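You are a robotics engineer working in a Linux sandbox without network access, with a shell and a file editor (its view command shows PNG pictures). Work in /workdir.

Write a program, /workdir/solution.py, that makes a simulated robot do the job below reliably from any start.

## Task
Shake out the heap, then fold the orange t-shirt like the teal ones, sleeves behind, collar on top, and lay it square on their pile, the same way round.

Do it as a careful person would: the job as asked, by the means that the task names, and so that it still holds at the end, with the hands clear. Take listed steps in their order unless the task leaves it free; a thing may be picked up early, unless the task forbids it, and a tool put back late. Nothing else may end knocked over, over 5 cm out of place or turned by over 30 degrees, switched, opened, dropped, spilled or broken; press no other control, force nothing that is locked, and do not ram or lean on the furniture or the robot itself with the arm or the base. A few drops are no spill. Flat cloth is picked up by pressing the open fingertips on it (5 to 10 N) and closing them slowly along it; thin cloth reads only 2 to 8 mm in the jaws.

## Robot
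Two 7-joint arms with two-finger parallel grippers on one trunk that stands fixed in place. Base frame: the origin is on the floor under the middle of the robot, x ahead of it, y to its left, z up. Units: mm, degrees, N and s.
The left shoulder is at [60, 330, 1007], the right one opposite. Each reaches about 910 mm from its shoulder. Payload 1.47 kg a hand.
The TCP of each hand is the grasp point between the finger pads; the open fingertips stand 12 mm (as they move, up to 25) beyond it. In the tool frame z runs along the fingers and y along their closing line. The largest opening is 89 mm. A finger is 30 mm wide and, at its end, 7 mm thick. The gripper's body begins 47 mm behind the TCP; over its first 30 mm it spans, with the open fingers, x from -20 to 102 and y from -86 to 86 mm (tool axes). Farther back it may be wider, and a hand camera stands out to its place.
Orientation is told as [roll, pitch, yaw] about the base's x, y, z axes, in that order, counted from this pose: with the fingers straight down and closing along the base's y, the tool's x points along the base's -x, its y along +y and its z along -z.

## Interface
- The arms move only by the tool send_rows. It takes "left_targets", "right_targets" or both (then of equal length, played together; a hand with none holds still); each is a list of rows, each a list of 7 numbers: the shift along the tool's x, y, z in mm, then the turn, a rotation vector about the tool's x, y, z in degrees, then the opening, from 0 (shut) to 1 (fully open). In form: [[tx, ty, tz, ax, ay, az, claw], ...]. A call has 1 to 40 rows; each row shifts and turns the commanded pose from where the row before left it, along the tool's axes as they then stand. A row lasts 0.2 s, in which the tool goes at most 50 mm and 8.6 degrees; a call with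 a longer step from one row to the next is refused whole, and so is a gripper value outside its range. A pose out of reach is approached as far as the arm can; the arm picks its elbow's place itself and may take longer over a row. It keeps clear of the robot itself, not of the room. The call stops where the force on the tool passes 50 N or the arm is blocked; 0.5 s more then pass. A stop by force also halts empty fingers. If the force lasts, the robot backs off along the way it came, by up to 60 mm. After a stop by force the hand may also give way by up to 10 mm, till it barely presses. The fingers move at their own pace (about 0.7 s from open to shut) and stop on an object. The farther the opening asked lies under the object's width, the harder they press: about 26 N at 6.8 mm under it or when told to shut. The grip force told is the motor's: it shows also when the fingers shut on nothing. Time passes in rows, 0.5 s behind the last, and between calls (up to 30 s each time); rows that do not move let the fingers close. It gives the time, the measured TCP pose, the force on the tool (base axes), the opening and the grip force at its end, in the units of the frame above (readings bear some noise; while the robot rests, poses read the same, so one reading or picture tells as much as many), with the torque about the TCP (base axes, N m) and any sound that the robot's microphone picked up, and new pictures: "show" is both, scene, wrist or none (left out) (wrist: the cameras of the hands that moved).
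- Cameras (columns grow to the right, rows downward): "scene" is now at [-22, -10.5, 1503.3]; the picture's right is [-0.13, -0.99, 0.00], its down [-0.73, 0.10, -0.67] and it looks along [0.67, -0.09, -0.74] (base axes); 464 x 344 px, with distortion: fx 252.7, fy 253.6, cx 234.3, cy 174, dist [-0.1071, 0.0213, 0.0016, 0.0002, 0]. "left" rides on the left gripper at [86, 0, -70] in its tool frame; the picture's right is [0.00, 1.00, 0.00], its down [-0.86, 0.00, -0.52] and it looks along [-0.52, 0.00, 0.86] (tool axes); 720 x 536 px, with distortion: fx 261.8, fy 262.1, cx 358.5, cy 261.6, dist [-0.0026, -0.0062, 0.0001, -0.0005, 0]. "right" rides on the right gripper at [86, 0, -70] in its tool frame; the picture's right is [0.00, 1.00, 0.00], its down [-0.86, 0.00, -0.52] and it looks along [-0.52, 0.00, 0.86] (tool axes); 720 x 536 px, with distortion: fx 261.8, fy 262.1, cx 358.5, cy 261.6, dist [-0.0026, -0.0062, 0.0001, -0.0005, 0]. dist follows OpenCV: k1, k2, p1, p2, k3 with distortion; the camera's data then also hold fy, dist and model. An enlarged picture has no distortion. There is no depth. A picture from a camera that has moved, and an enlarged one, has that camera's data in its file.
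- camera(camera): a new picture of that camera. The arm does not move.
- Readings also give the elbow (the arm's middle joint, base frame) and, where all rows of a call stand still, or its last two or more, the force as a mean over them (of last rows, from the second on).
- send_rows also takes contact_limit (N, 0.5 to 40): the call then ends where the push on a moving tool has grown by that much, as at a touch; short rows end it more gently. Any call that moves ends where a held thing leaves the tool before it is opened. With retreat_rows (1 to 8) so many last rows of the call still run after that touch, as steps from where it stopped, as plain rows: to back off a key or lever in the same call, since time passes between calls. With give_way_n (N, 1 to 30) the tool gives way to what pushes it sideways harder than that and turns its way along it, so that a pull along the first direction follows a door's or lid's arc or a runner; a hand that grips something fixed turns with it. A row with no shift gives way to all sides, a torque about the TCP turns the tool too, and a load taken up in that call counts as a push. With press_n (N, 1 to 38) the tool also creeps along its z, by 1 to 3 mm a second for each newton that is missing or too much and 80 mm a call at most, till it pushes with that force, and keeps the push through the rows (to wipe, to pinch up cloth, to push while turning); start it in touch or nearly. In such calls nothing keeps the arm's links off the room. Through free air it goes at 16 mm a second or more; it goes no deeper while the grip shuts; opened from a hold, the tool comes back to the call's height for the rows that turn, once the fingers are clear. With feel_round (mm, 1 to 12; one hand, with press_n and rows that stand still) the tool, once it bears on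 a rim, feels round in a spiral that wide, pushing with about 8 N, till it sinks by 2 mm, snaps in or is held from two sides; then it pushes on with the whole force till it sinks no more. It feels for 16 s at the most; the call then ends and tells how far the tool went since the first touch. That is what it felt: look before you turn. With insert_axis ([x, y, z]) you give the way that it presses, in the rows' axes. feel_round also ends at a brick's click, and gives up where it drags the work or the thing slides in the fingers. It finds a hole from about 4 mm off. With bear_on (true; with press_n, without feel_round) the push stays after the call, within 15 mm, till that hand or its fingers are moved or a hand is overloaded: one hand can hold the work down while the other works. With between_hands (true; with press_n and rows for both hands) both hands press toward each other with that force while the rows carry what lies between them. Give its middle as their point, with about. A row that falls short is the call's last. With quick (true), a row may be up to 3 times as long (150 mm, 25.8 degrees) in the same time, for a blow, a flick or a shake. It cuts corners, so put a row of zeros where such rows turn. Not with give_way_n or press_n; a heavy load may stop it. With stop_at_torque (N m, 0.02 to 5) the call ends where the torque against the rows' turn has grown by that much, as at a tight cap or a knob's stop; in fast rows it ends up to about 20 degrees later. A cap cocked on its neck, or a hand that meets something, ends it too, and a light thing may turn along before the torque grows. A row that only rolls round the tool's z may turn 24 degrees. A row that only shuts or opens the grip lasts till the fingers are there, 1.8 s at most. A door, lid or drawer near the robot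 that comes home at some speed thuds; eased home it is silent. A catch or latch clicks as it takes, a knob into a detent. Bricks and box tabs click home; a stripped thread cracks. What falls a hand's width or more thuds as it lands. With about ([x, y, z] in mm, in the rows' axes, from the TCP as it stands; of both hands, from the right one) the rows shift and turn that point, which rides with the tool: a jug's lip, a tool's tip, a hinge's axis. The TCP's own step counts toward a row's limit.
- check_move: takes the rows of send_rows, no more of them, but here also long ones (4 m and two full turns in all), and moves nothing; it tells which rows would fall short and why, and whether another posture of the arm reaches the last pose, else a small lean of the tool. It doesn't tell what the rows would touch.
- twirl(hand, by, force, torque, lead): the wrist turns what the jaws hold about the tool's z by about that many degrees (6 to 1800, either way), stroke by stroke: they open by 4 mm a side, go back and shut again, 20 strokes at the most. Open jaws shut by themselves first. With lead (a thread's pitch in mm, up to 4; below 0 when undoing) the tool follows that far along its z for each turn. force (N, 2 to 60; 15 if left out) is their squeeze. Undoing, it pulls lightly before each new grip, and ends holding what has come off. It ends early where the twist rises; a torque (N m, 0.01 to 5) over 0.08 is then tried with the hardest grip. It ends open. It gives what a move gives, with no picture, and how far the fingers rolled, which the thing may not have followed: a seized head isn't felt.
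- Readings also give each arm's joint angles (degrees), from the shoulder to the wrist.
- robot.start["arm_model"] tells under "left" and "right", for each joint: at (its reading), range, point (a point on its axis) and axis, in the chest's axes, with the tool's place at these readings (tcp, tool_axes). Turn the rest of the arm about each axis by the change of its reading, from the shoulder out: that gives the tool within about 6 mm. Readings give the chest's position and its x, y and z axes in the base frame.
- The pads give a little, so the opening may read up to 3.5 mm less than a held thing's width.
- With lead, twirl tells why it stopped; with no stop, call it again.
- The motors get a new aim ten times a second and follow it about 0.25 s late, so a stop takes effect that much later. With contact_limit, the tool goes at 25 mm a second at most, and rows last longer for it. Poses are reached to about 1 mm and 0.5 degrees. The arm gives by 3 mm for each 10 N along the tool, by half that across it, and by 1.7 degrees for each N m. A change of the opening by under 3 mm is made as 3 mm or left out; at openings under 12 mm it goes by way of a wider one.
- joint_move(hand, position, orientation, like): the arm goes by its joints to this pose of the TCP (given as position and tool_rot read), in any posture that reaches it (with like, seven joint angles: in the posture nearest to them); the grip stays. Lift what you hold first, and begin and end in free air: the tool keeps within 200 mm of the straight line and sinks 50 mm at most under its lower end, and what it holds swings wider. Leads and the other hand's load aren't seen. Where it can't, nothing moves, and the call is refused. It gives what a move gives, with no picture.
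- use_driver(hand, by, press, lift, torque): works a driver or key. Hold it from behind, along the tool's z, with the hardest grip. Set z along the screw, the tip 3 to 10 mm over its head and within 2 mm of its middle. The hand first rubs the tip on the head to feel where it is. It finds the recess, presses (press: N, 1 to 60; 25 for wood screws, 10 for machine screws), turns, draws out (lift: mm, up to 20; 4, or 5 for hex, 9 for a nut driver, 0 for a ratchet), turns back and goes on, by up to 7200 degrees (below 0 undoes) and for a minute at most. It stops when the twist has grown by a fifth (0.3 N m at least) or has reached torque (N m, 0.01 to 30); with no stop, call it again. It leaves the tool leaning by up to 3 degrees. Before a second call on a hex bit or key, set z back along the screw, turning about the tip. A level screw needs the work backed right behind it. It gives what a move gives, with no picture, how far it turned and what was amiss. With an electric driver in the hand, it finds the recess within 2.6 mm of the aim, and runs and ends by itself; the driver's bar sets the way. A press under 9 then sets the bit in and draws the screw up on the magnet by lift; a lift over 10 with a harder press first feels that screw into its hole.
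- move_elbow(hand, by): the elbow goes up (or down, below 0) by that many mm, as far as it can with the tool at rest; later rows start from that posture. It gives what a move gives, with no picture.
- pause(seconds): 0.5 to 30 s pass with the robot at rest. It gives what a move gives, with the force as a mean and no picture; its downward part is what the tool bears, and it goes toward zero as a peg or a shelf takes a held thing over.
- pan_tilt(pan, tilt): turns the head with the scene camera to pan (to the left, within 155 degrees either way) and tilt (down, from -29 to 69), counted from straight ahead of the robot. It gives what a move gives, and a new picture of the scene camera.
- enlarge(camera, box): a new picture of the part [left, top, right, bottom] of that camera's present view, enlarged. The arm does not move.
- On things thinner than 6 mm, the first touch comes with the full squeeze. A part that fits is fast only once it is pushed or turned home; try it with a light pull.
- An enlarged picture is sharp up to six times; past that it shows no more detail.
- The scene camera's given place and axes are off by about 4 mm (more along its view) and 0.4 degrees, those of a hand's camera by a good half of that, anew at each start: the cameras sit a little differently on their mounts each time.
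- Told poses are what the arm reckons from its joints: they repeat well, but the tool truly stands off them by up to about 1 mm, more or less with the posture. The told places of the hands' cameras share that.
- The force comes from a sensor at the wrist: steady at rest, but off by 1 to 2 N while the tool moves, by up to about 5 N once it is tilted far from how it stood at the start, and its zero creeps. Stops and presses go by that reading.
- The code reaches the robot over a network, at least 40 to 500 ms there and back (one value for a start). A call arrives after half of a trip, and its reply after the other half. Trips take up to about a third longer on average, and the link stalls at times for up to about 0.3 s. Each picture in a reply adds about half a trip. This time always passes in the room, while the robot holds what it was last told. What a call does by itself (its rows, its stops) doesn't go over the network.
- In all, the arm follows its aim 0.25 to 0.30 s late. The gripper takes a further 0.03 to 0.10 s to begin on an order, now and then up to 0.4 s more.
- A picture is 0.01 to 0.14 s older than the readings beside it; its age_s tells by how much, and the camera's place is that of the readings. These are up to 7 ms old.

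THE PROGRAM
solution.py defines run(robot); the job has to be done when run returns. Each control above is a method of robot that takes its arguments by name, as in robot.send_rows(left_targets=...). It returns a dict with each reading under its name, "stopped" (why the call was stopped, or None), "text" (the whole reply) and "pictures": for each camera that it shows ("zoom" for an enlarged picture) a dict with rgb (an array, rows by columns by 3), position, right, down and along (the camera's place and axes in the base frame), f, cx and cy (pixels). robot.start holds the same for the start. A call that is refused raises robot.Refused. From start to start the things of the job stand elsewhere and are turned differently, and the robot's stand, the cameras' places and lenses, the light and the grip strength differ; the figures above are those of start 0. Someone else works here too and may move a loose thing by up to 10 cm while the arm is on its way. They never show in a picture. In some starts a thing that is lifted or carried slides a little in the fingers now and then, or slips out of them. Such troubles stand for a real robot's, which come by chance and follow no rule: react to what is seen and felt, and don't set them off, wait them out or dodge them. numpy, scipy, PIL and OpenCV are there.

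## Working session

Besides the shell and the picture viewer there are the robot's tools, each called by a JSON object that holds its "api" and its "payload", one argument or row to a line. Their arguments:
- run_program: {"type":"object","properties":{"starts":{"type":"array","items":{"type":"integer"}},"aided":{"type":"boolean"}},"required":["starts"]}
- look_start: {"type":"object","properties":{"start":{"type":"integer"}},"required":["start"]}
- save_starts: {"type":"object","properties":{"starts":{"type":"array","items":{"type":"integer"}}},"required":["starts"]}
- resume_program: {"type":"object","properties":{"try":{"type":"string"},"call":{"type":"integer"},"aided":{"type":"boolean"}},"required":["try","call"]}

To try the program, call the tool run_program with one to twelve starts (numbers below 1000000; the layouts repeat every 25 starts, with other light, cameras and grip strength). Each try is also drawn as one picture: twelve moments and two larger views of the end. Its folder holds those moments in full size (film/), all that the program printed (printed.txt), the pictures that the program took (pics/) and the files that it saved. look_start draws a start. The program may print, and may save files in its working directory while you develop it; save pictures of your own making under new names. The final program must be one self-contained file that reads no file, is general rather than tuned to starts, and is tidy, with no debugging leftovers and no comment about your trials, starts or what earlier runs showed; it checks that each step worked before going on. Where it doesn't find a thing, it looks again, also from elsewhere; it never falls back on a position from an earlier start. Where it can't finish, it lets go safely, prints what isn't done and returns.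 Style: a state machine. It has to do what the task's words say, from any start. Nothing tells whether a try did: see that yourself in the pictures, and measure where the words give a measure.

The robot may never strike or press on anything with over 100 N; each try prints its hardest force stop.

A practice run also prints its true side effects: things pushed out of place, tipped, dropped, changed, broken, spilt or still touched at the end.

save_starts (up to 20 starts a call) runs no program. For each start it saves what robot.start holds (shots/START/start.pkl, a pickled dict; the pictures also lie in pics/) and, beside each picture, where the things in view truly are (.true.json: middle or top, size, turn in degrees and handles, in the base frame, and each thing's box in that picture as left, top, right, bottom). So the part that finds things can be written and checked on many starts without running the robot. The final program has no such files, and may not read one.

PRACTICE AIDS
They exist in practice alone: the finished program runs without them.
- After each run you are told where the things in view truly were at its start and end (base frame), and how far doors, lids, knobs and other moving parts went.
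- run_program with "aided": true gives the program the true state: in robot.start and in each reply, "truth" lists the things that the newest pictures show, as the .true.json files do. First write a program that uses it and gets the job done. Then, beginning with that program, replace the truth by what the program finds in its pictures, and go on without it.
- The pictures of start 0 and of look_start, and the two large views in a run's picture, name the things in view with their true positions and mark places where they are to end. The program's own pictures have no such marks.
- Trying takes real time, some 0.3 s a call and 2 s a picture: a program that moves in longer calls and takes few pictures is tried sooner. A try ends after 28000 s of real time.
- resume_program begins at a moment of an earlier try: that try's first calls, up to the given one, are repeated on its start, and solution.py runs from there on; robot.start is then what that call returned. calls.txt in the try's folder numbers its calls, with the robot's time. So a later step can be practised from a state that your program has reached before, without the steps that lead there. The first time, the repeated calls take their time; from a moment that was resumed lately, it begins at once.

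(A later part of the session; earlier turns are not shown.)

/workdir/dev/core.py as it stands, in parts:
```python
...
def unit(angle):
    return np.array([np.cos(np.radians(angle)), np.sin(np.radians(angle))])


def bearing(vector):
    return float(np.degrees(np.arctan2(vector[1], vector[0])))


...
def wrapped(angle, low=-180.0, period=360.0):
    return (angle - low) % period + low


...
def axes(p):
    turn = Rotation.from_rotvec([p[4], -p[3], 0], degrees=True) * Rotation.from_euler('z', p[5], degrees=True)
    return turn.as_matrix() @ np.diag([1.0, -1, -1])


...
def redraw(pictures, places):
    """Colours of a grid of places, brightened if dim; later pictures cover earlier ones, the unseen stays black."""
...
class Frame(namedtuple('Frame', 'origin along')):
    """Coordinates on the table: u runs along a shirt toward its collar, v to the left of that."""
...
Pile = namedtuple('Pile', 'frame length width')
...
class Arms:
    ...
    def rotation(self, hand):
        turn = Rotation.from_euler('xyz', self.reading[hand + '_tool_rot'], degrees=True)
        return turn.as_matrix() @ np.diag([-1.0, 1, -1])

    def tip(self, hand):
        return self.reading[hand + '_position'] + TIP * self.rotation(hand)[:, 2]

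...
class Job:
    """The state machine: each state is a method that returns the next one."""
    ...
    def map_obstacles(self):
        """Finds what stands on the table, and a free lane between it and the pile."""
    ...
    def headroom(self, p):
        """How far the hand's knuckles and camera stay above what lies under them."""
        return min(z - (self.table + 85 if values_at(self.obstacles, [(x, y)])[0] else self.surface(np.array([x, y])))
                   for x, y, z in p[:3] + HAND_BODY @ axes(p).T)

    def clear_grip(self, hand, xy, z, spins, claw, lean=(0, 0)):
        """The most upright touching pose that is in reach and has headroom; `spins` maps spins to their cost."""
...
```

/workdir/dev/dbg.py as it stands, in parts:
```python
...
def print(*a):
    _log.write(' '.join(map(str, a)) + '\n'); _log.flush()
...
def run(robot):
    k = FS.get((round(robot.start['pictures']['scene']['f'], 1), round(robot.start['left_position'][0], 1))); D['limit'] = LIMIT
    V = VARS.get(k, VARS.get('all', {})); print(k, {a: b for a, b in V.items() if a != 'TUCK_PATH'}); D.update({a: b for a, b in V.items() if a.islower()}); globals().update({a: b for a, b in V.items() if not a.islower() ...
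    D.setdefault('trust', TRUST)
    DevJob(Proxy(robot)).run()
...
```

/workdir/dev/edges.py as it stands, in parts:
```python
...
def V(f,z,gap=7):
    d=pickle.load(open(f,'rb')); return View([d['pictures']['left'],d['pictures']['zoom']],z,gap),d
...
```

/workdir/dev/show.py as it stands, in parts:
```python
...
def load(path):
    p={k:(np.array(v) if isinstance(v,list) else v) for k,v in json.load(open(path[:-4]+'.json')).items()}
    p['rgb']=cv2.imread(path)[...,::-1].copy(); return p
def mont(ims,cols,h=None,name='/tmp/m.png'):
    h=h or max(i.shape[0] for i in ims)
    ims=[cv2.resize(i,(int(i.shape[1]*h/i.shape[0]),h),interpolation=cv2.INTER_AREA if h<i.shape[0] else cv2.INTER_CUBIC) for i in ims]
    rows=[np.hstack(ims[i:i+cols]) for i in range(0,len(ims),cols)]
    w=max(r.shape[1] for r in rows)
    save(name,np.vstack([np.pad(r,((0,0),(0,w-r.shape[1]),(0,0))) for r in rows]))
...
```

View /tmp/m.png

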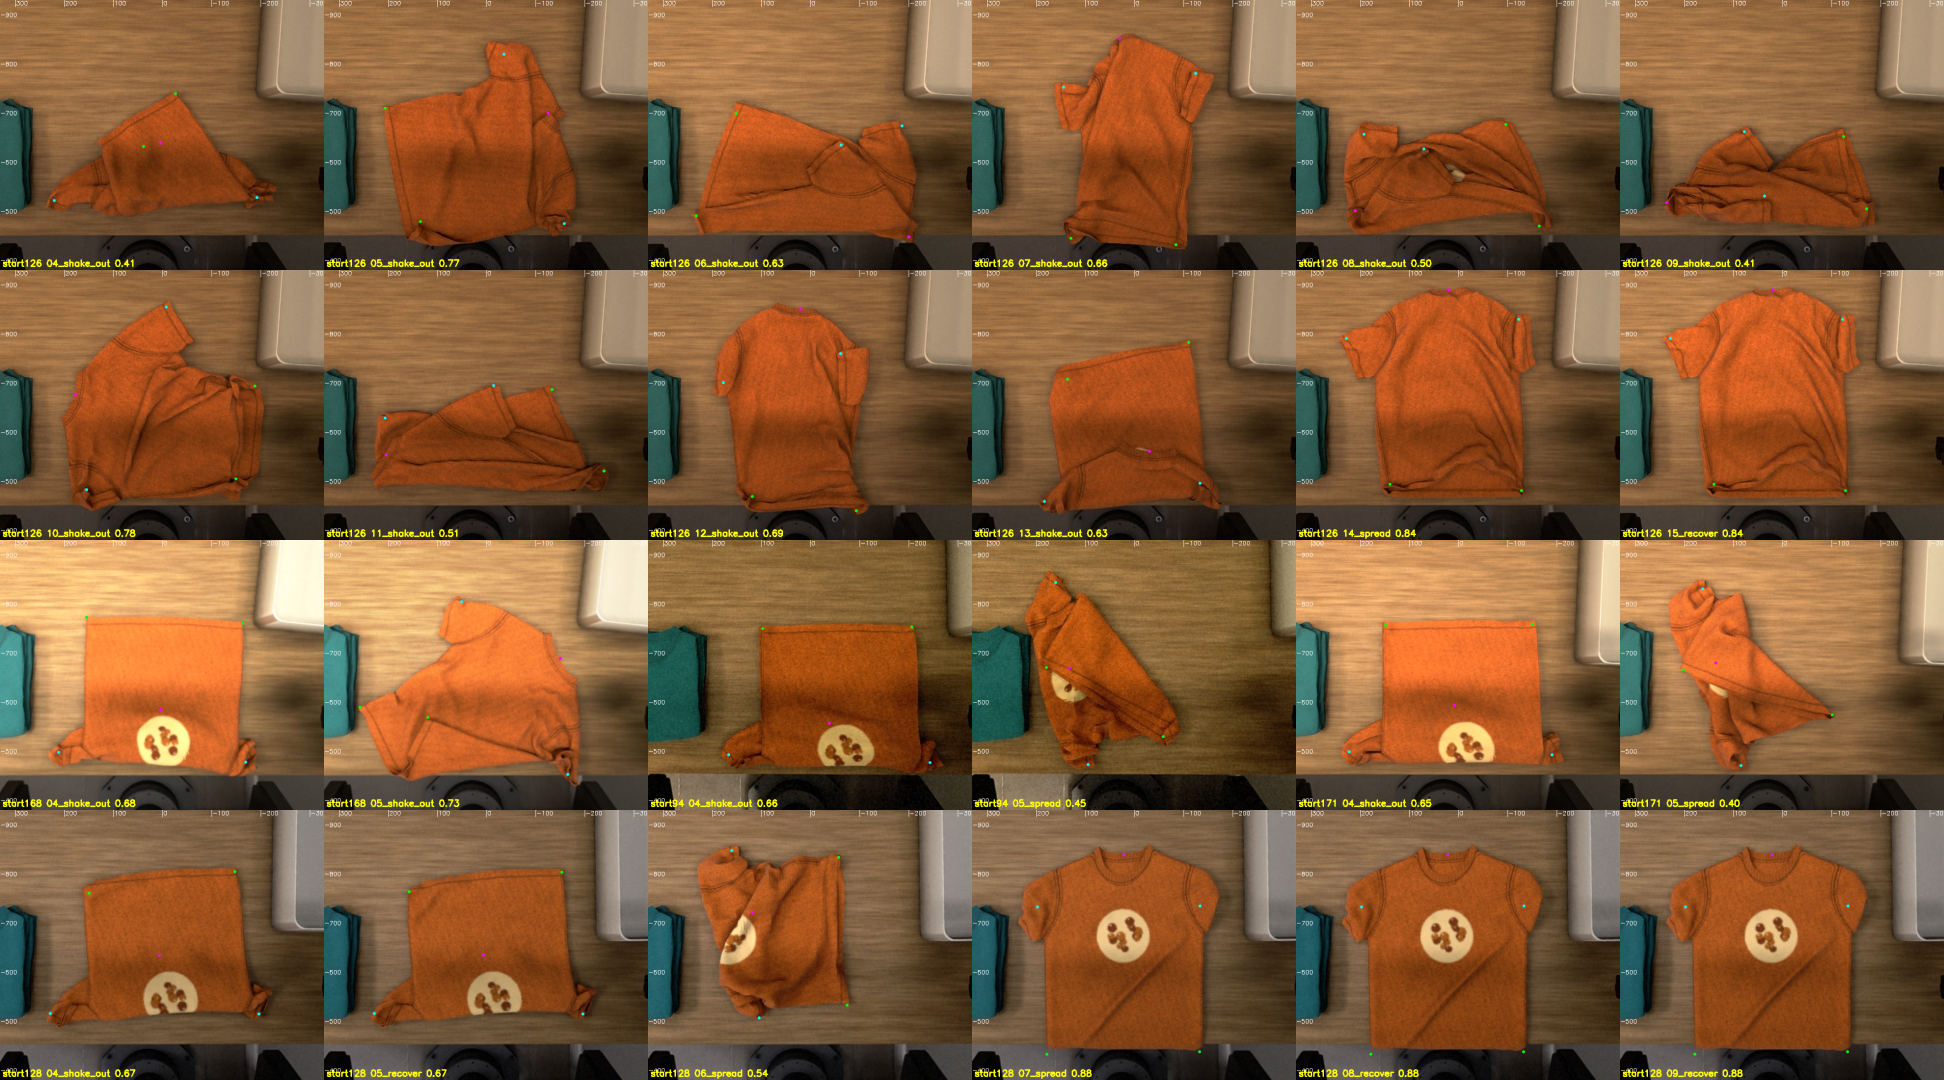

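```bash
cd /workdir; n=$(grep -n "BASKET" runs/028_start128/log.txt | head -1 | cut -d: -f1); sed -n "$((n-12)),$((n+22))p" runs/028_start128/log.txt | grep -v "^     T" | cut -c1-240; echo; for d in runs/02[0178]_start*; do grep -m1 -A1 "lift_and_shake<shake_out" $d/log.txt >/dev/null; a=$(grep "lift_and_shake<shake_out" $d/log.txt | sed -n 2p | grep -o -E "[lr] \[[-0-9]+, [-0-9]+" | sed 's/.*, //' | tr '\n' ' '); echo -n "${d#runs/}: $a $(grep -m1 find_hanging $d/log.txt | grep -o 'depth=[0-9]*') | "; done; grep -l BASKET runs/0[12]*/log.txt
```

```text
   edge 452.0 lane 9.0 table 739.7001523085553 pile_top 781.9 obst 626.0 -201.0 0 HemGuess(middle=None, inward=array([-1.,  0.]), tries=3)
   find_front None
   find_hem Hem(corners=[array([ 806.05, -133.66]), array([772.73, 147.66])], inward=array([-0.99, -0.13]))
== spread table 739.7001523085553
#43 take<spread t=89.5 w=340 l [779, 140, 837] op30.8 F[-0.2, 0.0, -0.3] e256 q[17, 57, -10, 50, 17, 63, 133] | r [810, -124, 841] op32.0 F[-0.3, -0.4, -0.1] e-318 q[-1, 61, 20, 50, 10, 54, -65]
   still [778.64 139.93] 0.97 0.01
   still [ 810.33 -123.37] 0.82 0.05
#44 pinch<take<spread t=92.1 w=345 l [779, 141, 751] op30.8 F[0.0, 0.3, 0.0] e253 q[17, 64, -9, 52, 18, 56, 131] | r [809, -128, 756] op32.0 F[0.1, 0.0, 1.6] e-320 q[-1, 68, 20, 52, 10, 46, -69]
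#45 press<pinch<take<spread t=93.2 w=352 l [780, 140, 745] op30.8 F[-0.3, 0.8, 3.5] e253 q[17, 65, -9, 51, 18, 56, 131] | r [811, -127, 755] op32.0 F[-1.7, -2.0, 4.9] e-317 q[-1, 68, 20, 51, 10, 46, -69]
BASKET [828.0, -339.0, 780.0] [819.0, -336.0, 780.0]
#46 pinch<take<spread t=94.8 w=364 l [767, 137, 744] op3.2 F[1.7, 0.1, 5.9] e248 q[18, 61, -9, 59, 19, 52, 131] | r [796, -126, 755] op0.0 F[1.7, 0.0, 6.0] e-325 q[-2, 64, 21, 60, 11, 42, -70]
spread: no cloth in the right hand
== recover table 739.7001523085553
#47 recover t=95.7 w=368 l [767, 137, 744] op3.2 F[1.6, 0.2, 6.2] e248 q[18, 61, -9, 59, 19, 52, 131] | r [796, -126, 755] op0.0 F[1.4, -0.3, 6.1] e-325 q[-2, 64, 21, 60, 11, 42, -70]
BASKET [819.0, -336.0, 780.0] [812.0, -336.0, 780.0]
#48 release<recover t=98.6 w=381 l [753, 143, 828] op40.0 F[0.1, 0.4, 0.4] e253 q[19, 50, -11, 63, 18, 58, 132] | r [779, -146, 839] op40.0 F[-0.3, -0.1, 0.0] e-343 q[-7, 51, 23, 69, 12, 46, -69]
#49 withdraw<recover t=101.4 w=383 l [720, 213, 1000] op36.0 F[-0.1, 0.3, 0.1] e272 q[18, 39, -16, 53, 10, 82, 133] | r [720, -216, 1000] op35.2 F[-0.1, -0.1, 0.3] e-303 q[4, 39, 10, 53, -7, 82, -54]
#50 park<withdraw<recover t=104.6 w=386 l [600, 220, 999] op36.0 F[0.2, 0.4, -0.4] e307 q[10, 14, 1, 89, 0, 76, 11] | r [720, -216, 1000] op35.2 F[-0.1, 0.1, 0.2] e-303 q[4, 39, 10, 53, -7, 82, -54]
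#51 park<withdraw<recover t=106.7 w=388 l [600, 219, 999] op36.0 F[-0.1, 0.1, -0.3] e307 q[10, 14, 1, 89, 0, 76, 11] | r [600, -220, 1000] op35.2 F[-0.2, -0.1, 0.2] e-307 q[9, 14, 2, 89, 0, 76, 11]
== look table 739.7001523085553
#52 park<look t=107.7 w=389 l [600, 219, 919] op36.0 F[-0.1, 0.1, 0.0] e305 q[10, 16, 1, 99, 0, 63, 11] | r [600, -220, 1000] op35.2 F[0.1, -0.1, 0.4] e-307 q[9, 14, 2, 89, 0, 76, 11]
#53 park<look t=108.7 w=390 l [600, 219, 920] op36.0 F[-0.2, 0.1, 0.0] e305 q[10, 16, 1, 99, 0, 63, 11] | r [600, -220, 920] op35.2 F[0.0, -0.1, 0.2] e-306 q[9, 16, 2, 99, 0, 63, 11]
#54 pictures_from<pictures_from<overview t=111.5 w=393 l [610, 51, 1150] op88.4 F[-0.3, 0.2, 0.3] e264 q[25, 18, 7, 64, -11, 82, 32] | r [600, -220, 920] op35.2 F[-0.1, -0.3, 0.0] e-306 q[9, 16, 2, 99, 0, 63, 11]

020_start62: 240 -239  depth=290 | 020_start63: 204 -204  depth=280 | 020_start64: 202 -201  depth=280 | 020_start65: 238 -238  depth=308 | 020_start66: 232 -231  depth=292 | 020_start67: 206 -205  depth=278 | 020_start68: 235 -235  depth=274 | 020_start69: 237 -237  depth=268 | 020_start70: 204 -205  depth=285 | 020_start71: 198 -200  depth=278 | 020_start72: 201 -200  depth=284 | 020_start73: 212 -210  depth=288 | 021_start74: 235 -233  depth=268 | 021_start75: 212 -211  depth=280 | 021_start76: 206 -206  depth=220 | 021_start77: 200 -200  depth=272 | 021_start78: 233 -233  depth=274 | 021_start79: 197 -197  depth=282 | 021_start80: 233 -233  depth=288 | 021_start81: 238 -237  depth=266 | 021_start82: 215 -213  depth=272 | 021_start83: 211 -209  depth=292 | 021_start84: 236 -236  depth=278 | 021_start94:   | 027_start113: 231 -230  depth=266 | 027_start119: 209 -208  depth=286 | 027_start128: 212 -210  depth=250 | 027_start146: 199 -199  depth=276 | 027_start154: 204 -203  depth=286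 | 027_start168: 203 -203  depth=268 | 027_start169: 202 -203  depth=294 | 027_start171: 205 -206  depth=270 | 027_start77: 200 -200  depth=278 | 027_start80: 236 -235  depth=290 | 027_start81: 238 -238  depth=278 | 027_start94: 203 -204  depth=284 | 028_start110: 239 -238  depth=296 | 028_start119: 224 -223  depth=298 | 028_start123: 209 -208  depth=282 | 028_start126: 205 -204  depth=126 | 028_start128: 206 -206  depth=248 | 028_start134: 198 -197  depth=274 | 028_start137: 240 -238  depth=296 | 028_start159: 199 -199  depth=266 | 028_start168: 187 -186  depth=276 | 028_start171: 210 -208  depth=268 | 028_start77: 205 -204  depth=274 | 028_start94: 206 -206  depth=274 | runs/019_start32/log.txt
runs/020_start62/log.txt
runs/028_start128/log.txt
```

```bash
cd /workdir/dev; diff core_019.py core_020.py | head -120; grep -n "release<turn" ../runs/028_start94/log.txt ../runs/028_start171/log.txt ../runs/027_start154/log.txt ../runs/027_start77/log.txt | cut -c1-130; sed -n 40,50p ../runs/028_start94/calls.txt | cut -c1-150
```

```text
28a29
> PINCH_REACH = 840.0     # from the shoulder; beyond it the hand leans too flat
54d54
< SHAKES = 1
60c60
< FOLD_INSETS = ((14, 17), (10, 10))      # folds settle outside their pinches: first and second, at hem and shoulder
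---
> FOLD_INSETS = ((11, 21), (10, 12))      # folds settle outside their pinches: first and second, at hem and shoulder
68,70c68,70
< STACK_BITE = 19.0
< STACK_INSET = 11.0
< STACK_LEAN = 8.0
---
> STACK_BITE = 22.0
> STACK_INSET = 26.0
> STACK_LEAN = 11.0
77c77,80
< MOST_OVERHANG = 15.0
---
> PAT_GIVE = 8.0          # cloth yields this much before it slides
> FLUSH = 9.0             # an edge that stands out farther is patted in
> MOST_PATS = 4
> MOST_OVERHANG = 17.0
85,86c88,89
< MOST_TRIES = {'survey': 4, 'sight_pile': 10, 'shake_out': 30, 'spread': 24, 'tuck': 24, 'nudge': 6, 'stack': 8, 'inspect': 4,
<               'fetch': 8, 'recover': 24}
---
> MOST_TRIES = {'survey': 4, 'sight_pile': 10, 'shake_out': 30, 'spread': 24, 'tuck': 24, 'nudge': 6, 'stack': 6,
>               'inspect': 40, 'fetch': 12, 'recover': 24}
266a270,273
> def hull_of(mask):
>     return cv2.fillConvexPoly(np.uint8(mask), cv2.convexHull(cv2.findNonZero(np.uint8(mask))), 1) > 0
> 
> 
301c308
<         self.print = largest_patch(self.shirt & lit & ~self.orange, 6)
---
>         self.print = largest_patch(self.shirt & lit & ~self.orange & ~self.teal, 6)
341a349
> Edge = namedtuple('Edge', 'out places beyond')      # its outward way, places on the pile's rim, and the shirt's overhang there
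447a456,480
> def find_edges(views, pile):
>     """The packet's right, left, near and far edge, from views above its right and its left side."""
>     frame, length, width = pile
>     us, vs = np.arange(-0.4 * length, 0.33 * length, 4), np.arange(-0.37 * width, 0.37 * width, 4)
>     edges = [Edge(side * across(frame.along), frame.at(us, side * width / 2),
>                   side * frame.sides(view.shirt, us)[side > 0] - width / 2) for side, view in zip((-1, 1), views)]
>     near, far = np.mean([frame.ends(hull_of(view.shirt), vs) for view in views], 0)     # the print notches the fold
>     return edges + [Edge(-frame.along, frame.at(-length / 2, vs), -near - length / 2),
>                     Edge(frame.along, frame.at(length / 2, vs), np.full(len(vs), np.percentile(far, 70) - 4 - length / 2))]
> 
> 
> def choose_pat(edges):
>     """Place, outward way and travel of the push that best evens out opposite edges; None if they are even."""
>     pats = []
>     for edge, opposite in zip(edges, (edges[1], edges[0], edges[3], edges[2])):
>         beyond, other = (ndimage.uniform_filter1d(e.beyond, 11) for e in (edge, opposite))
>         excess = (beyond - other) / 2
>         worth = np.where((beyond > FLUSH) | (other < -FLUSH - 5), excess + 0.3 * beyond, 0)
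>         best = np.flatnonzero(worth > worth.max() - 0.5).mean().astype(int)
>         best = np.clip(best, 6, len(worth) - 7)
>         pats.append((worth.max(), edge.places[best] + beyond[best] * edge.out, edge.out, max(excess[best], 0) + PAT_GIVE))
>     worth, *pat = max(pats, key=lambda pat: pat[0])
>     return pat if worth > 7 else None
> 
> 
621a655,656
>         self.pats = 0
>         self.push = None            # the next pat: place on the shirt's edge, outward way and travel
654c689
<         self.pile_top = surface_height(overview[0], closeup[0], top, self.table + np.arange(5, 150)) + 4
---
>         self.pile_top = surface_height(overview[0], closeup[0], top, self.table + np.arange(5, 150)) + 6
705c740
<         self.take_ends(ends)
---
>         self.take_ends({hand: self.within_reach(hand, end) for hand, end in ends.items()})
791a827
>         self.pats = 0
795c831
<         """Measures the packet against the pile; one that is not neat is folded anew."""
---
>         """Measures the packet against the pile. One that pats cannot make neat is folded anew."""
798,803c834,839
<         us, edges = np.arange(-0.4 * length, 0.33 * length, 4), []
<         for side in (1, -1):        # each side from straight above it
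<             self.view = view = View(self.closeup(frame.at(0, side * width / 2)), self.pile_top + 12, gap=35)
<             edges.append(side * frame.sides(view.shirt, us)[side > 0] - width / 2)
<         near, far = frame.ends(view.shirt, np.arange(-0.37 * width, 0.37 * width, 4))
<         beyond = np.r_[edges[0], edges[1], -near - length / 2, far.max() - length / 2]
---
>         views = [View(self.closeup(frame.at(0, side * width / 2)), self.pile_top + 12, gap=35) for side in (-1, 1)]
>         self.view = view = views[1]
>         if not all(view.shirt.any() for view in views):
>             raise Trouble('the shirt is not on the pile')
>         edges = find_edges(views, self.pile)
>         beyond = np.concatenate([edge.beyond for edge in edges])
806c842,845
<         if not front or front.along @ frame.along < np.cos(np.radians(10)):
---
>         self.push = choose_pat(edges)
>         if front and self.push and self.pats < MOST_PATS and abs(beyond).max() < 45:
>             return self.pat
>         if not front or abs((front.at(PRINT_TO_COLLAR, 0) - frame.origin) @ across(frame.along)) > MOST_SHORTFALL:
816c855,867
<         return self.fetch if self.tries['inspect'] < MOST_TRIES['inspect'] else self.give_up
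---
>         return self.fetch if self.tries['stack'] < MOST_TRIES['stack'] else self.give_up
> 
>     def pat(self):
>         """Pushes an edge that stands out back over the pile, with the sides of the open fingers."""
>         place, out, travel = self.push
>         self.pats += 1
>         beside = in_reach('left', pose(place + 32 * out, self.pile_top, spin=wrapped(bearing(out), -60, 180), claw=0.5))
>         beside[2] += clearance(beside) - 5
>         self.arms.move({'left': shifted(beside, up=110)}, {'left': shifted(beside, up=45)})
>         self.arms.move({'left': beside, 'step': 5}, {'left': shifted(beside, -(17 + travel) * out), 'step': 5},
>                        contact_limit=8)
>         self.arms.move({'left': beside, 'step': 15}, {'left': shifted(beside, up=110)})
>         return self.inspect
../runs/028_start94/log.txt:118:#52 release<turn<spread t=108.9 w=449 l [783, -68, 843] op26.3 F[-0.4, -0.2, 0.0] e177 q[33, 60, -
../runs/028_start94/log.txt:227:#97 release<turn<spread t=211.3 w=965 l [797, -67, 844] op26.9 F[-0.4, 0.3, 0.0] e174 q[35, 61, -8
../runs/028_start171/log.txt:120:#53 release<turn<spread t=126.7 w=474 l [778, -68, 843] op26.9 F[0.0, -3.6, 0.7] e176 q[34, 60, -
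../runs/028_start171/log.txt:224:#95 release<turn<spread t=244.7 w=1016 l [783, -69, 843] op26.9 F[0.3, -3.7, 0.6] e175 q[34, 61, 
../runs/027_start154/log.txt:116:#51 release<turn<spread t=110.6 w=474 l [760, -65, 845] op26.4 F[-0.2, 0.0, 0.6] e178 q[35, 53, -
../runs/027_start154/log.txt:224:#95 release<turn<spread t=214.6 w=1010 l [759, -65, 843] op26.4 F[0.3, 0.2, 0.4] e178 q[35, 53, -
../runs/027_start77/log.txt:120:#53 release<turn<spread t=118.2 w=623 l [758, -66, 842] op27.2 F[0.8, -0.7, 0.2] e178 q[35, 54, -5
../runs/027_start77/log.txt:365:#153 release<turn<spread t=371.4 w=1748 l [754, -65, 842] op26.5 F[0.6, -0.7, -0.3] e178 q[35, 53,
../runs/027_start77/log.txt:469:#195 release<turn<spread t=481.6 w=2174 l [764, -65, 845] op26.8 F[0.8, -0.9, 0.2] e176 q[36, 54, 
40 79.0 s send_rows
41 79.1 s enlarge
42 83.6 s send_rows
43 86.3 s send_rows
44 87.5 s send_rows
45 88.7 s send_rows
46 90.9 s send_rows
47 94.0 s send_rows
48 96.4 s send_rows
49 97.6 s send_rows
50 99.8 s send_rows
```

```bash
cd /workdir/dev; python3 - <<'E'
import json,glob
for t in json.load(open('/workdir/shots/128/pics/000_left.true.json')) if isinstance(json.load(open('/workdir/shots/128/pics/000_left.true.json')),list) else json.load(open('/workdir/shots/128/pics/000_left.true.json')).get('things',[]):
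    if 'basket' in t['name']: print(t)
from edges import *
class R: start={'left_position':[0,0,1030],'right_position':[0,0,1030]}
j=Job(R); j.table=739.7; j.edge=452; j.pile=Pile(Frame(np.array([619,355.]),unit(0)),222,183); j.pile_top=782
j.view,d=V('/workdir/runs/028_start128/04_shake_out.pkl',743); j.map_obstacles()
spin=wrapped(bearing([-.99,-.13])+90,-60,180); choices={wrapped(spin+flip+off):abs(off)+flip/3 for flip in (0,180) for off in range(-40,41,10)}
p=j.clear_grip('right',np.array([806,-133.7]),j.table,choices,.35); print(p,j.headroom(p)); np.set_printoptions(precision=2); print(axes(p))
from show import *
ims=[]
for s in (5,128,168,32):
    d=pickle.load(open(f'/workdir/shots/{s}/start.pkl','rb')); 
    for cam,hand in (('scene','left'),('scene','right')):
        pic=d['pictures'][cam]; R_=Rotation.from_euler('xyz',d[hand+'_tool_rot'],degrees=True).as_matrix()@np.diag([-1.,1,-1]); tip=np.array(d[hand+'_position'])+25*R_[:,2]
        ys,zs=np.meshgrid(np.arange(-130,130,.8),np.arange(-290,20,.8)); P=tip+ys[...,None]*R_[:,1]+zs[...,None]*R_[:,2]
        im=redraw([pic],P)
        for z in range(-250,1,50): cv2.putText(im,'-%d'%-z,(0,int((z+290)/.8)+4),0,.4,(255,255,0))
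        for y in (-100,-50,0,50,100): cv2.putText(im,'|%d'%y,(int((y+130)/.8)-1,10),0,.4,(255,255,0))
        ims.append(im)
mont(ims[:6],6)
E
```

```text
[ 810. -123.  747.   12.   29.   67.    0.] 38.57252853159514
[[ 0.33  0.92  0.2 ]
 [ 0.79 -0.38  0.48]
 [ 0.52 -0.   -0.86]]
```

View /tmp/m.png

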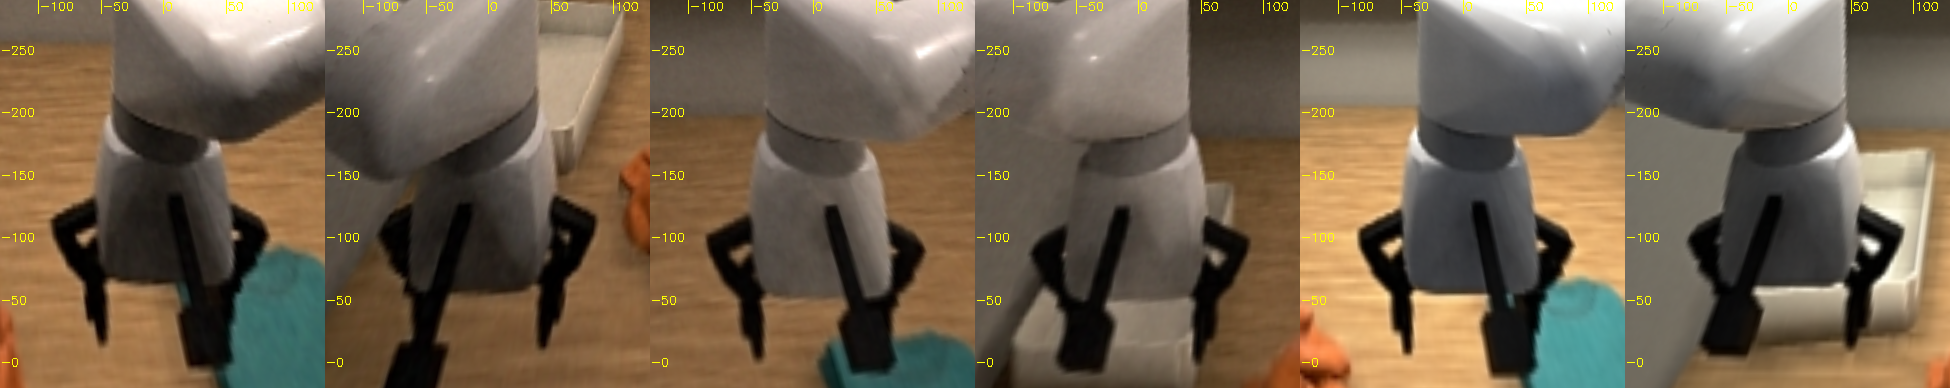

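```bash
cd /workdir; wc -l dev/core.py; sed -n 1,330p dev/core.py
```

```text
1194 dev/core.py
"""Shake out the orange t-shirt, fold it like the teal ones and lay it on their pile.

The cloth is limp, so every step holds it taut between both hands:
  shake_out  lifts the heap by two far ends, shakes it and draws it out on the table
  spread     does the same by the hem corners: the shirt then lies front up, collar away
  tuck       lifts one side along its fold line and lays it back with the sleeve behind
  stack      lifts the strip at its middle, so that it hangs in half, and lays it on the pile
A look from above follows each step and decides the next. Units: mm, degrees, base frame.
"""
from collections import Counter, namedtuple

import cv2
import numpy as np
from scipy import ndimage
from scipy.spatial.distance import cdist
from scipy.spatial.transform import Rotation

# The robot.
SIDE = {'left': 1, 'right': -1}
OTHER = {'left': 'right', 'right': 'left'}
POSTURE = [10, 18, 2, 100, 0, 60, 12]   # joint angles of a parked arm
SHOULDER = {hand: np.array([60.0, 330.0 * side, 1007.0]) for hand, side in SIDE.items()}
TIP = 25.0              # fingertips beyond the TCP
HAND_LENGTH = 272.0     # wrist joint to fingertips
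WRIST_OFFSET = 76.0
ARM_LENGTH = 630.0      # shoulder to wrist joint, nearly straight
FULL_REACH = 908.0      # shoulder to fingertips, with some freedom left to turn the hand
FARTHEST_PINCH = 870
PINCH_REACH = 840.0     # from the shoulder; beyond it the hand leans too flat
EMPTY = 0.7             # shut jaws read less than this without cloth
HAND_BODY = np.array([(x, y, -72) for x in (-20, 20) for y in range(-72, 73, 36)]      # in tool axes: knuckles,
                     + [(x, y, -72) for x in (60, 102) for y in (-25, 0, 25)]           # camera
                     + [(x, y, -45) for x in (-15, 15) for y in (-42, 42)])             # and finger links
CRAMPED = 385.0         # a wrist nearer to its shoulder drops the elbow

# The shirt.
BODY_WIDTH = 320.0
HEM_GRIP = 295.0        # between the hands, when they hold the hem's corners
SLEEVE_GRIP = 372.0     # at least this much, when they hold both sleeves
HANG_LENGTH = 410.0     # from the pinched hem down to the collar
PRINT_RADIUS = 54.0
PRINT_TO_COLLAR = 165.0
PRINT_TO_HEM = 265.0
PILE_GIVE = 5.0         # a pile of them yields this much to the fingers

# The handling.
PRESS = 7.0             # newtons on the cloth while pinching
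PARK_HEIGHT = 180.0
LANE = 9.0              # y of the shirt's middle line, if nothing is in the way
HANG_X = 620.0
HANG_HEIGHT = 460.0
HEM_X = 461.0           # the hem is let go as near to here as the table's edge allows
FAR_END = 770.0         # what is drawn out reaches about to here
HEM_BITE = 6.0
TAUT = 1.8
HEM_LEAN = 10.0
HEM_SWEEP = 32.0
RIGHT_LIMIT = -240.0    # low hands stay this side of it
IN_LINE = 180.0         # hands this far apart in x can pinch one behind the other
ABREAST = 230.0         # or this far apart in y, side by side
FOLD_INSETS = ((12, 18), (10, 15))      # folds settle outside their pinches: first and second, at hem and shoulder
TUCK_CLAW = 0.35
NEAR_LEAN = 37.0
TUCK_PATH = ((10, 22, 9, 15), (62, 69, 18, 30), (122, 130, 18, 30), (122, 130, 18, 30), (60, 62, 18, 22),
             (18, 40, 18, 20), (-8, 20, 14, 16), (-18, 7, 6, 10))       # inward, up, pull, step
TUCK_SWEEP = 20.0
TUCK_REACH = 897.0      # farther from the shoulder the wrist straightens and swings round
STACK_CLAW = 0.6
STACK_PRESS = 8.0
STACK_BITE = 22.0
STACK_INSET = 26.0
STACK_LEAN = 11.0
STACK_ROLL = 20.0
STACK_PULL = 6.0
STACK_SHORT = 15.0      # the hanging packet reaches this far beyond the leaning fingers
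SINK = 4.0
LAY_LEAN = 35.0
MOST_PROTRUSION = 15.0
MOST_OVERHANG = 17.0
MOST_SHORTFALL = 21.0
MOST_PILE_TURN = 50.0
MOST_NUDGE = 45.0       # the pile's side is never pushed farther than this

# Top views cover this part of the room, at one pixel a millimetre.
CORNER = np.array([330, -560])
EXTENT = (700, 1180)

MOST_TRIES = {'survey': 4, 'sight_pile': 10, 'shake_out': 45, 'spread': 24, 'tuck': 24, 'nudge': 6, 'stack': 5,
              'inspect': 8, 'fetch': 12, 'recover': 24, 'let_go': 4}


class Trouble(Exception):
    """A step did not go as planned."""


# ---------------------------------------------------------------------------- poses

def unit(angle):
    return np.array([np.cos(np.radians(angle)), np.sin(np.radians(angle))])


def bearing(vector):
    return float(np.degrees(np.arctan2(vector[1], vector[0])))


def across(vector):
    return np.array([-vector[1], vector[0]])


def wrapped(angle, low=-180.0, period=360.0):
    return (angle - low) % period + low


def pose(xy, z, lean=(0, 0), spin=0.0, claw=0.0):
    """Fingertip place, lean of the fingers from straight down, spin and opening.

    At spin 0 the jaws close along y and the hand's camera is on the far side.
    """
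    return np.array([xy[0], xy[1], z, lean[0], lean[1], spin, claw], float)


def shifted(p, by=(0, 0), up=0.0, lean=(0, 0), claw=None):
    return pose(p[:2] + by, p[2] + up, p[3:5] + lean, p[5], p[6] if claw is None else claw)


def axes(p):
    turn = Rotation.from_rotvec([p[4], -p[3], 0], degrees=True) * Rotation.from_euler('z', p[5], degrees=True)
    return turn.as_matrix() @ np.diag([1.0, -1, -1])


def backed_off(p, up):
    """The pose, drawn back along the fingers till it is higher by `up`."""
    along = axes(p)[:, 2]
    return shifted(p, up * along[:2] / along[2], up)


def angle_between(a, b):
    return np.degrees(Rotation.from_matrix(a.T @ b).magnitude())


def clearance(p, claw=None):
    """Height of the fingertips' middle above their lowest corner."""
    tool = axes(p)
    return 15 * abs(tool[2, 0]) + (44.5 * (p[6] if claw is None else claw) + 7) * abs(tool[2, 1])


def arm_span(hand, p):
    """Distance from shoulder to wrist that a pose needs."""
    along = axes(p)[:, 2]
    wrist = p[:3] - HAND_LENGTH * along - SHOULDER[hand]
    ahead = wrist @ along
    return np.hypot(ahead, np.sqrt(max(wrist @ wrist - ahead ** 2, 0)) - WRIST_OFFSET)


def first_in_reach(hand, poses, limit=ARM_LENGTH):
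    nearest = None
    for p in poses:
        span = arm_span(hand, p)
        if span <= limit:
            return p
        if nearest is None or span < nearest[0]:
            nearest = span, p
    return nearest[1]


def in_reach(hand, p, way=None, limit=ARM_LENGTH):
    """The pose, with the fingers leaning outward as far as the arm needs."""
    if way is None:
        way = unit(0.6 * bearing(p[:2] - SHOULDER[hand][:2]))
    return first_in_reach(hand, (shifted(p, lean=k * way) for k in range(80)), limit)


def pointing(hand, tip, along, line):
    """A pose with the fingers as near to `along`, and the pinched pleat to `line`, as reach allows."""
    outward = (tip - SHOULDER[hand]) / np.linalg.norm(tip - SHOULDER[hand])

    def blend(share):
        way = (1 - share) * along + share * outward
        lean = unit(bearing(way)) * np.degrees(np.arctan2(np.hypot(way[0], way[1]), -way[2]))
        tool = axes(pose(tip, tip[2], lean))
        return pose(tip, tip[2], lean, bearing([line @ tool[:, 0], -line @ tool[:, 1]]))

    return first_in_reach(hand, map(blend, np.arange(0, 1, 0.02)))


def touching(hand, xy, z, spin, claw, lean=(0, 0)):
    """The pose in which both open fingertips rest on a level surface, either side of xy."""
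    way = unit(spin) * np.sign(unit(spin) @ (xy - SHOULDER[hand][:2]))
    p = in_reach(hand, pose(xy, z + 45, lean, spin, claw), way, ARM_LENGTH - 8)
    tool = axes(p)
    p[:2] += 13 * tool[:2, 0] * np.clip(tool[2, 0] * 4, -1, 1)
    p = in_reach(hand, p, way)
    p[2] = z + clearance(p)
    return p


def abreast(centre, half, z, spins, angle=90.0, lean=(0, 0)):
    """Poses of both hands, `half` either side of a centre; the left one lies toward `angle`."""
    return {hand: in_reach(hand, pose(centre + side * half * unit(angle), z, lean, spins[hand] + angle - 90),
                           limit=ARM_LENGTH - 18)
            for hand, side in SIDE.items()}


# ---------------------------------------------------------------------------- vision

def project(picture, places):
    """Pixel columns and rows of places in the room; negative where the lens does not reach."""
    offset = np.float32(places) - np.float32(picture['position'])
    depth = np.maximum(offset @ np.float32(picture['along']), 1)
    x, y = (offset @ np.float32(picture[axis]) / depth for axis in ('right', 'down'))
    k1, k2, p1, p2, k3 = map(float, picture.get('dist', [0] * 5))
    r = np.minimum(x * x + y * y, 3.5)
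    gain = 1 + r * (k1 + r * (k2 + r * k3))
    column = picture['f'] * (x * gain + 2 * p1 * x * y + p2 * (r + 2 * x * x)) + picture['cx']
    row = picture.get('fy', picture['f']) * (y * gain + p1 * (r + 2 * y * y) + 2 * p2 * x * y) + picture['cy']
    return np.float32(np.where(r < 3.5, column, -9)), np.float32(np.where(r < 3.5, row, -9))


def redraw(pictures, places):
    """Colours of a grid of places, brightened if dim; later pictures cover earlier ones, the unseen stays black."""
    rgb = np.zeros(places.shape, np.uint8)
    for picture in pictures:
        column, row = project(picture, places)
        height, width = picture['rgb'].shape[:2]
        seen = (column > 1) & (column < width - 2) & (row > 1) & (row < height - 2)
        gain = max(1, 130 / (np.percentile(picture['rgb'][::4, ::4].max(2), 85) + 1))
        bright = cv2.convertScaleAbs(picture['rgb'], alpha=gain, beta=5 * (gain - 1))
        rgb[seen] = cv2.remap(bright, column, row, cv2.INTER_LINEAR)[seen]
    return rgb


def hues(rgb):
    """Log ratios of red to green and of green to blue, which shade hardly changes."""
    level = np.log(cv2.GaussianBlur(np.float32(rgb), (0, 0), 1.2) + 4)
    return level[..., 0] - level[..., 1], level[..., 1] - level[..., 2]


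def detail(rgb):
    level = np.log(np.float32(rgb).sum(2) + 12)
    return cv2.GaussianBlur(level, (0, 0), 1.1) - cv2.GaussianBlur(level, (0, 0), 4)


def disc(radius):
    return cv2.getStructuringElement(cv2.MORPH_ELLIPSE, (2 * radius + 1,) * 2)


def opened(mask, radius):
    return cv2.morphologyEx(np.uint8(mask), cv2.MORPH_OPEN, disc(radius)) > 0


def eroded(mask, radius):
    return cv2.erode(np.uint8(mask), disc(radius)) > 0


def largest_patch(mask, gap):
    mask = cv2.morphologyEx(np.uint8(opened(mask, 2)), cv2.MORPH_CLOSE, disc(gap))
    count, labels, stats, _ = cv2.connectedComponentsWithStats(mask)
    if count < 2:
        return mask > 0
    return ndimage.binary_fill_holes(labels == 1 + np.argmax(stats[1:, cv2.CC_STAT_AREA]))


def points(mask):
    return np.argwhere(mask) + np.float64(CORNER)


def outline(mask):
    contours = cv2.findContours(np.uint8(mask), cv2.RETR_EXTERNAL, cv2.CHAIN_APPROX_NONE)[0]
    return max(contours, key=len)[:, 0, ::-1] + np.float64(CORNER)


def hull_of(mask):
    return cv2.fillConvexPoly(np.uint8(mask), cv2.convexHull(cv2.findNonZero(np.uint8(mask))), 1) > 0


def rim_of(mask):
    """The smoothed outline in steps of 2 mm, and its inward normals."""
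    rim = ndimage.gaussian_filter1d(outline(mask), 3, axis=0, mode='wrap')
    way = np.r_[0, np.cumsum(np.linalg.norm(np.diff(rim, axis=0), axis=1))]
    rim = np.stack([np.interp(np.arange(0, way[-1], 2), way, column) for column in rim.T], 1)
    heading = ndimage.gaussian_filter1d(rim, 5, axis=0, order=1, mode='wrap')
    return rim, across(heading.T).T / np.linalg.norm(heading, axis=1)[:, None]


def values_at(image, xy):
    """Values of a top view at an array of places."""
    index = np.float32(np.asarray(xy) - CORNER)
    return ndimage.map_coordinates(np.float32(image), np.moveaxis(index, -1, 0), order=1)


class View:
    """Pictures of one camera as seen from straight above a level plane, with masks by colour."""

    def __init__(self, pictures, z, gap=7):
        x, y = np.indices(EXTENT) + CORNER[:, None, None]
        self.z = z
        self.rgb = redraw(pictures, np.dstack([x, y, np.full(EXTENT, z)]))
        red, yellow = hues(self.rgb)
        lit = self.rgb.max(2) > 28
        brown = lit & (red > 0.05) & (red < 0.62) & (yellow > 0.15)
        if brown.sum() < 2000:
            raise Trouble('the table is not in view')
        self.wood_red = np.median(red[brown])
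        red, yellow = red - self.wood_red, yellow - np.median(yellow[brown])
        glare = self.rgb[..., 0] > 245
        least_red = np.interp(self.rgb[..., 0], (50, 100), (0.32, 0.22))        # wood reddens in deep shade
        self.orange = lit & (red > least_red) & (yellow > -0.1) | glare & (yellow > 0.2)
        self.teal = lit & (red < -0.55)
        self.wood = lit & (abs(red) < 0.15) & (abs(yellow) < 0.18)
        self.grey = lit & (yellow < -0.18) & ~self.teal
        self.shirt = largest_patch(self.orange, gap)
        self.print = largest_patch(self.shirt & lit & ~self.orange & ~self.teal, 6)


class Frame(namedtuple('Frame', 'origin along')):
    """Coordinates on the table: u runs along a shirt toward its collar, v to the left of that."""

    def at(self, u, v):
        return self.origin + np.multiply.outer(u, self.along) + np.multiply.outer(v, across(self.along))

    def sample(self, mask, us, vs):
        return values_at(mask, self.at(*np.meshgrid(us, vs, indexing='ij')))

    def sides(self, mask, us):
        """Lowest and highest v of the mask at each u."""
        vs = np.arange(-280.0, 281)
        return self.limits(self.sample(mask, us, vs) > 0.5, vs)

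    def ends(self, mask, vs):
        """Lowest and highest u of the mask at each v."""
```

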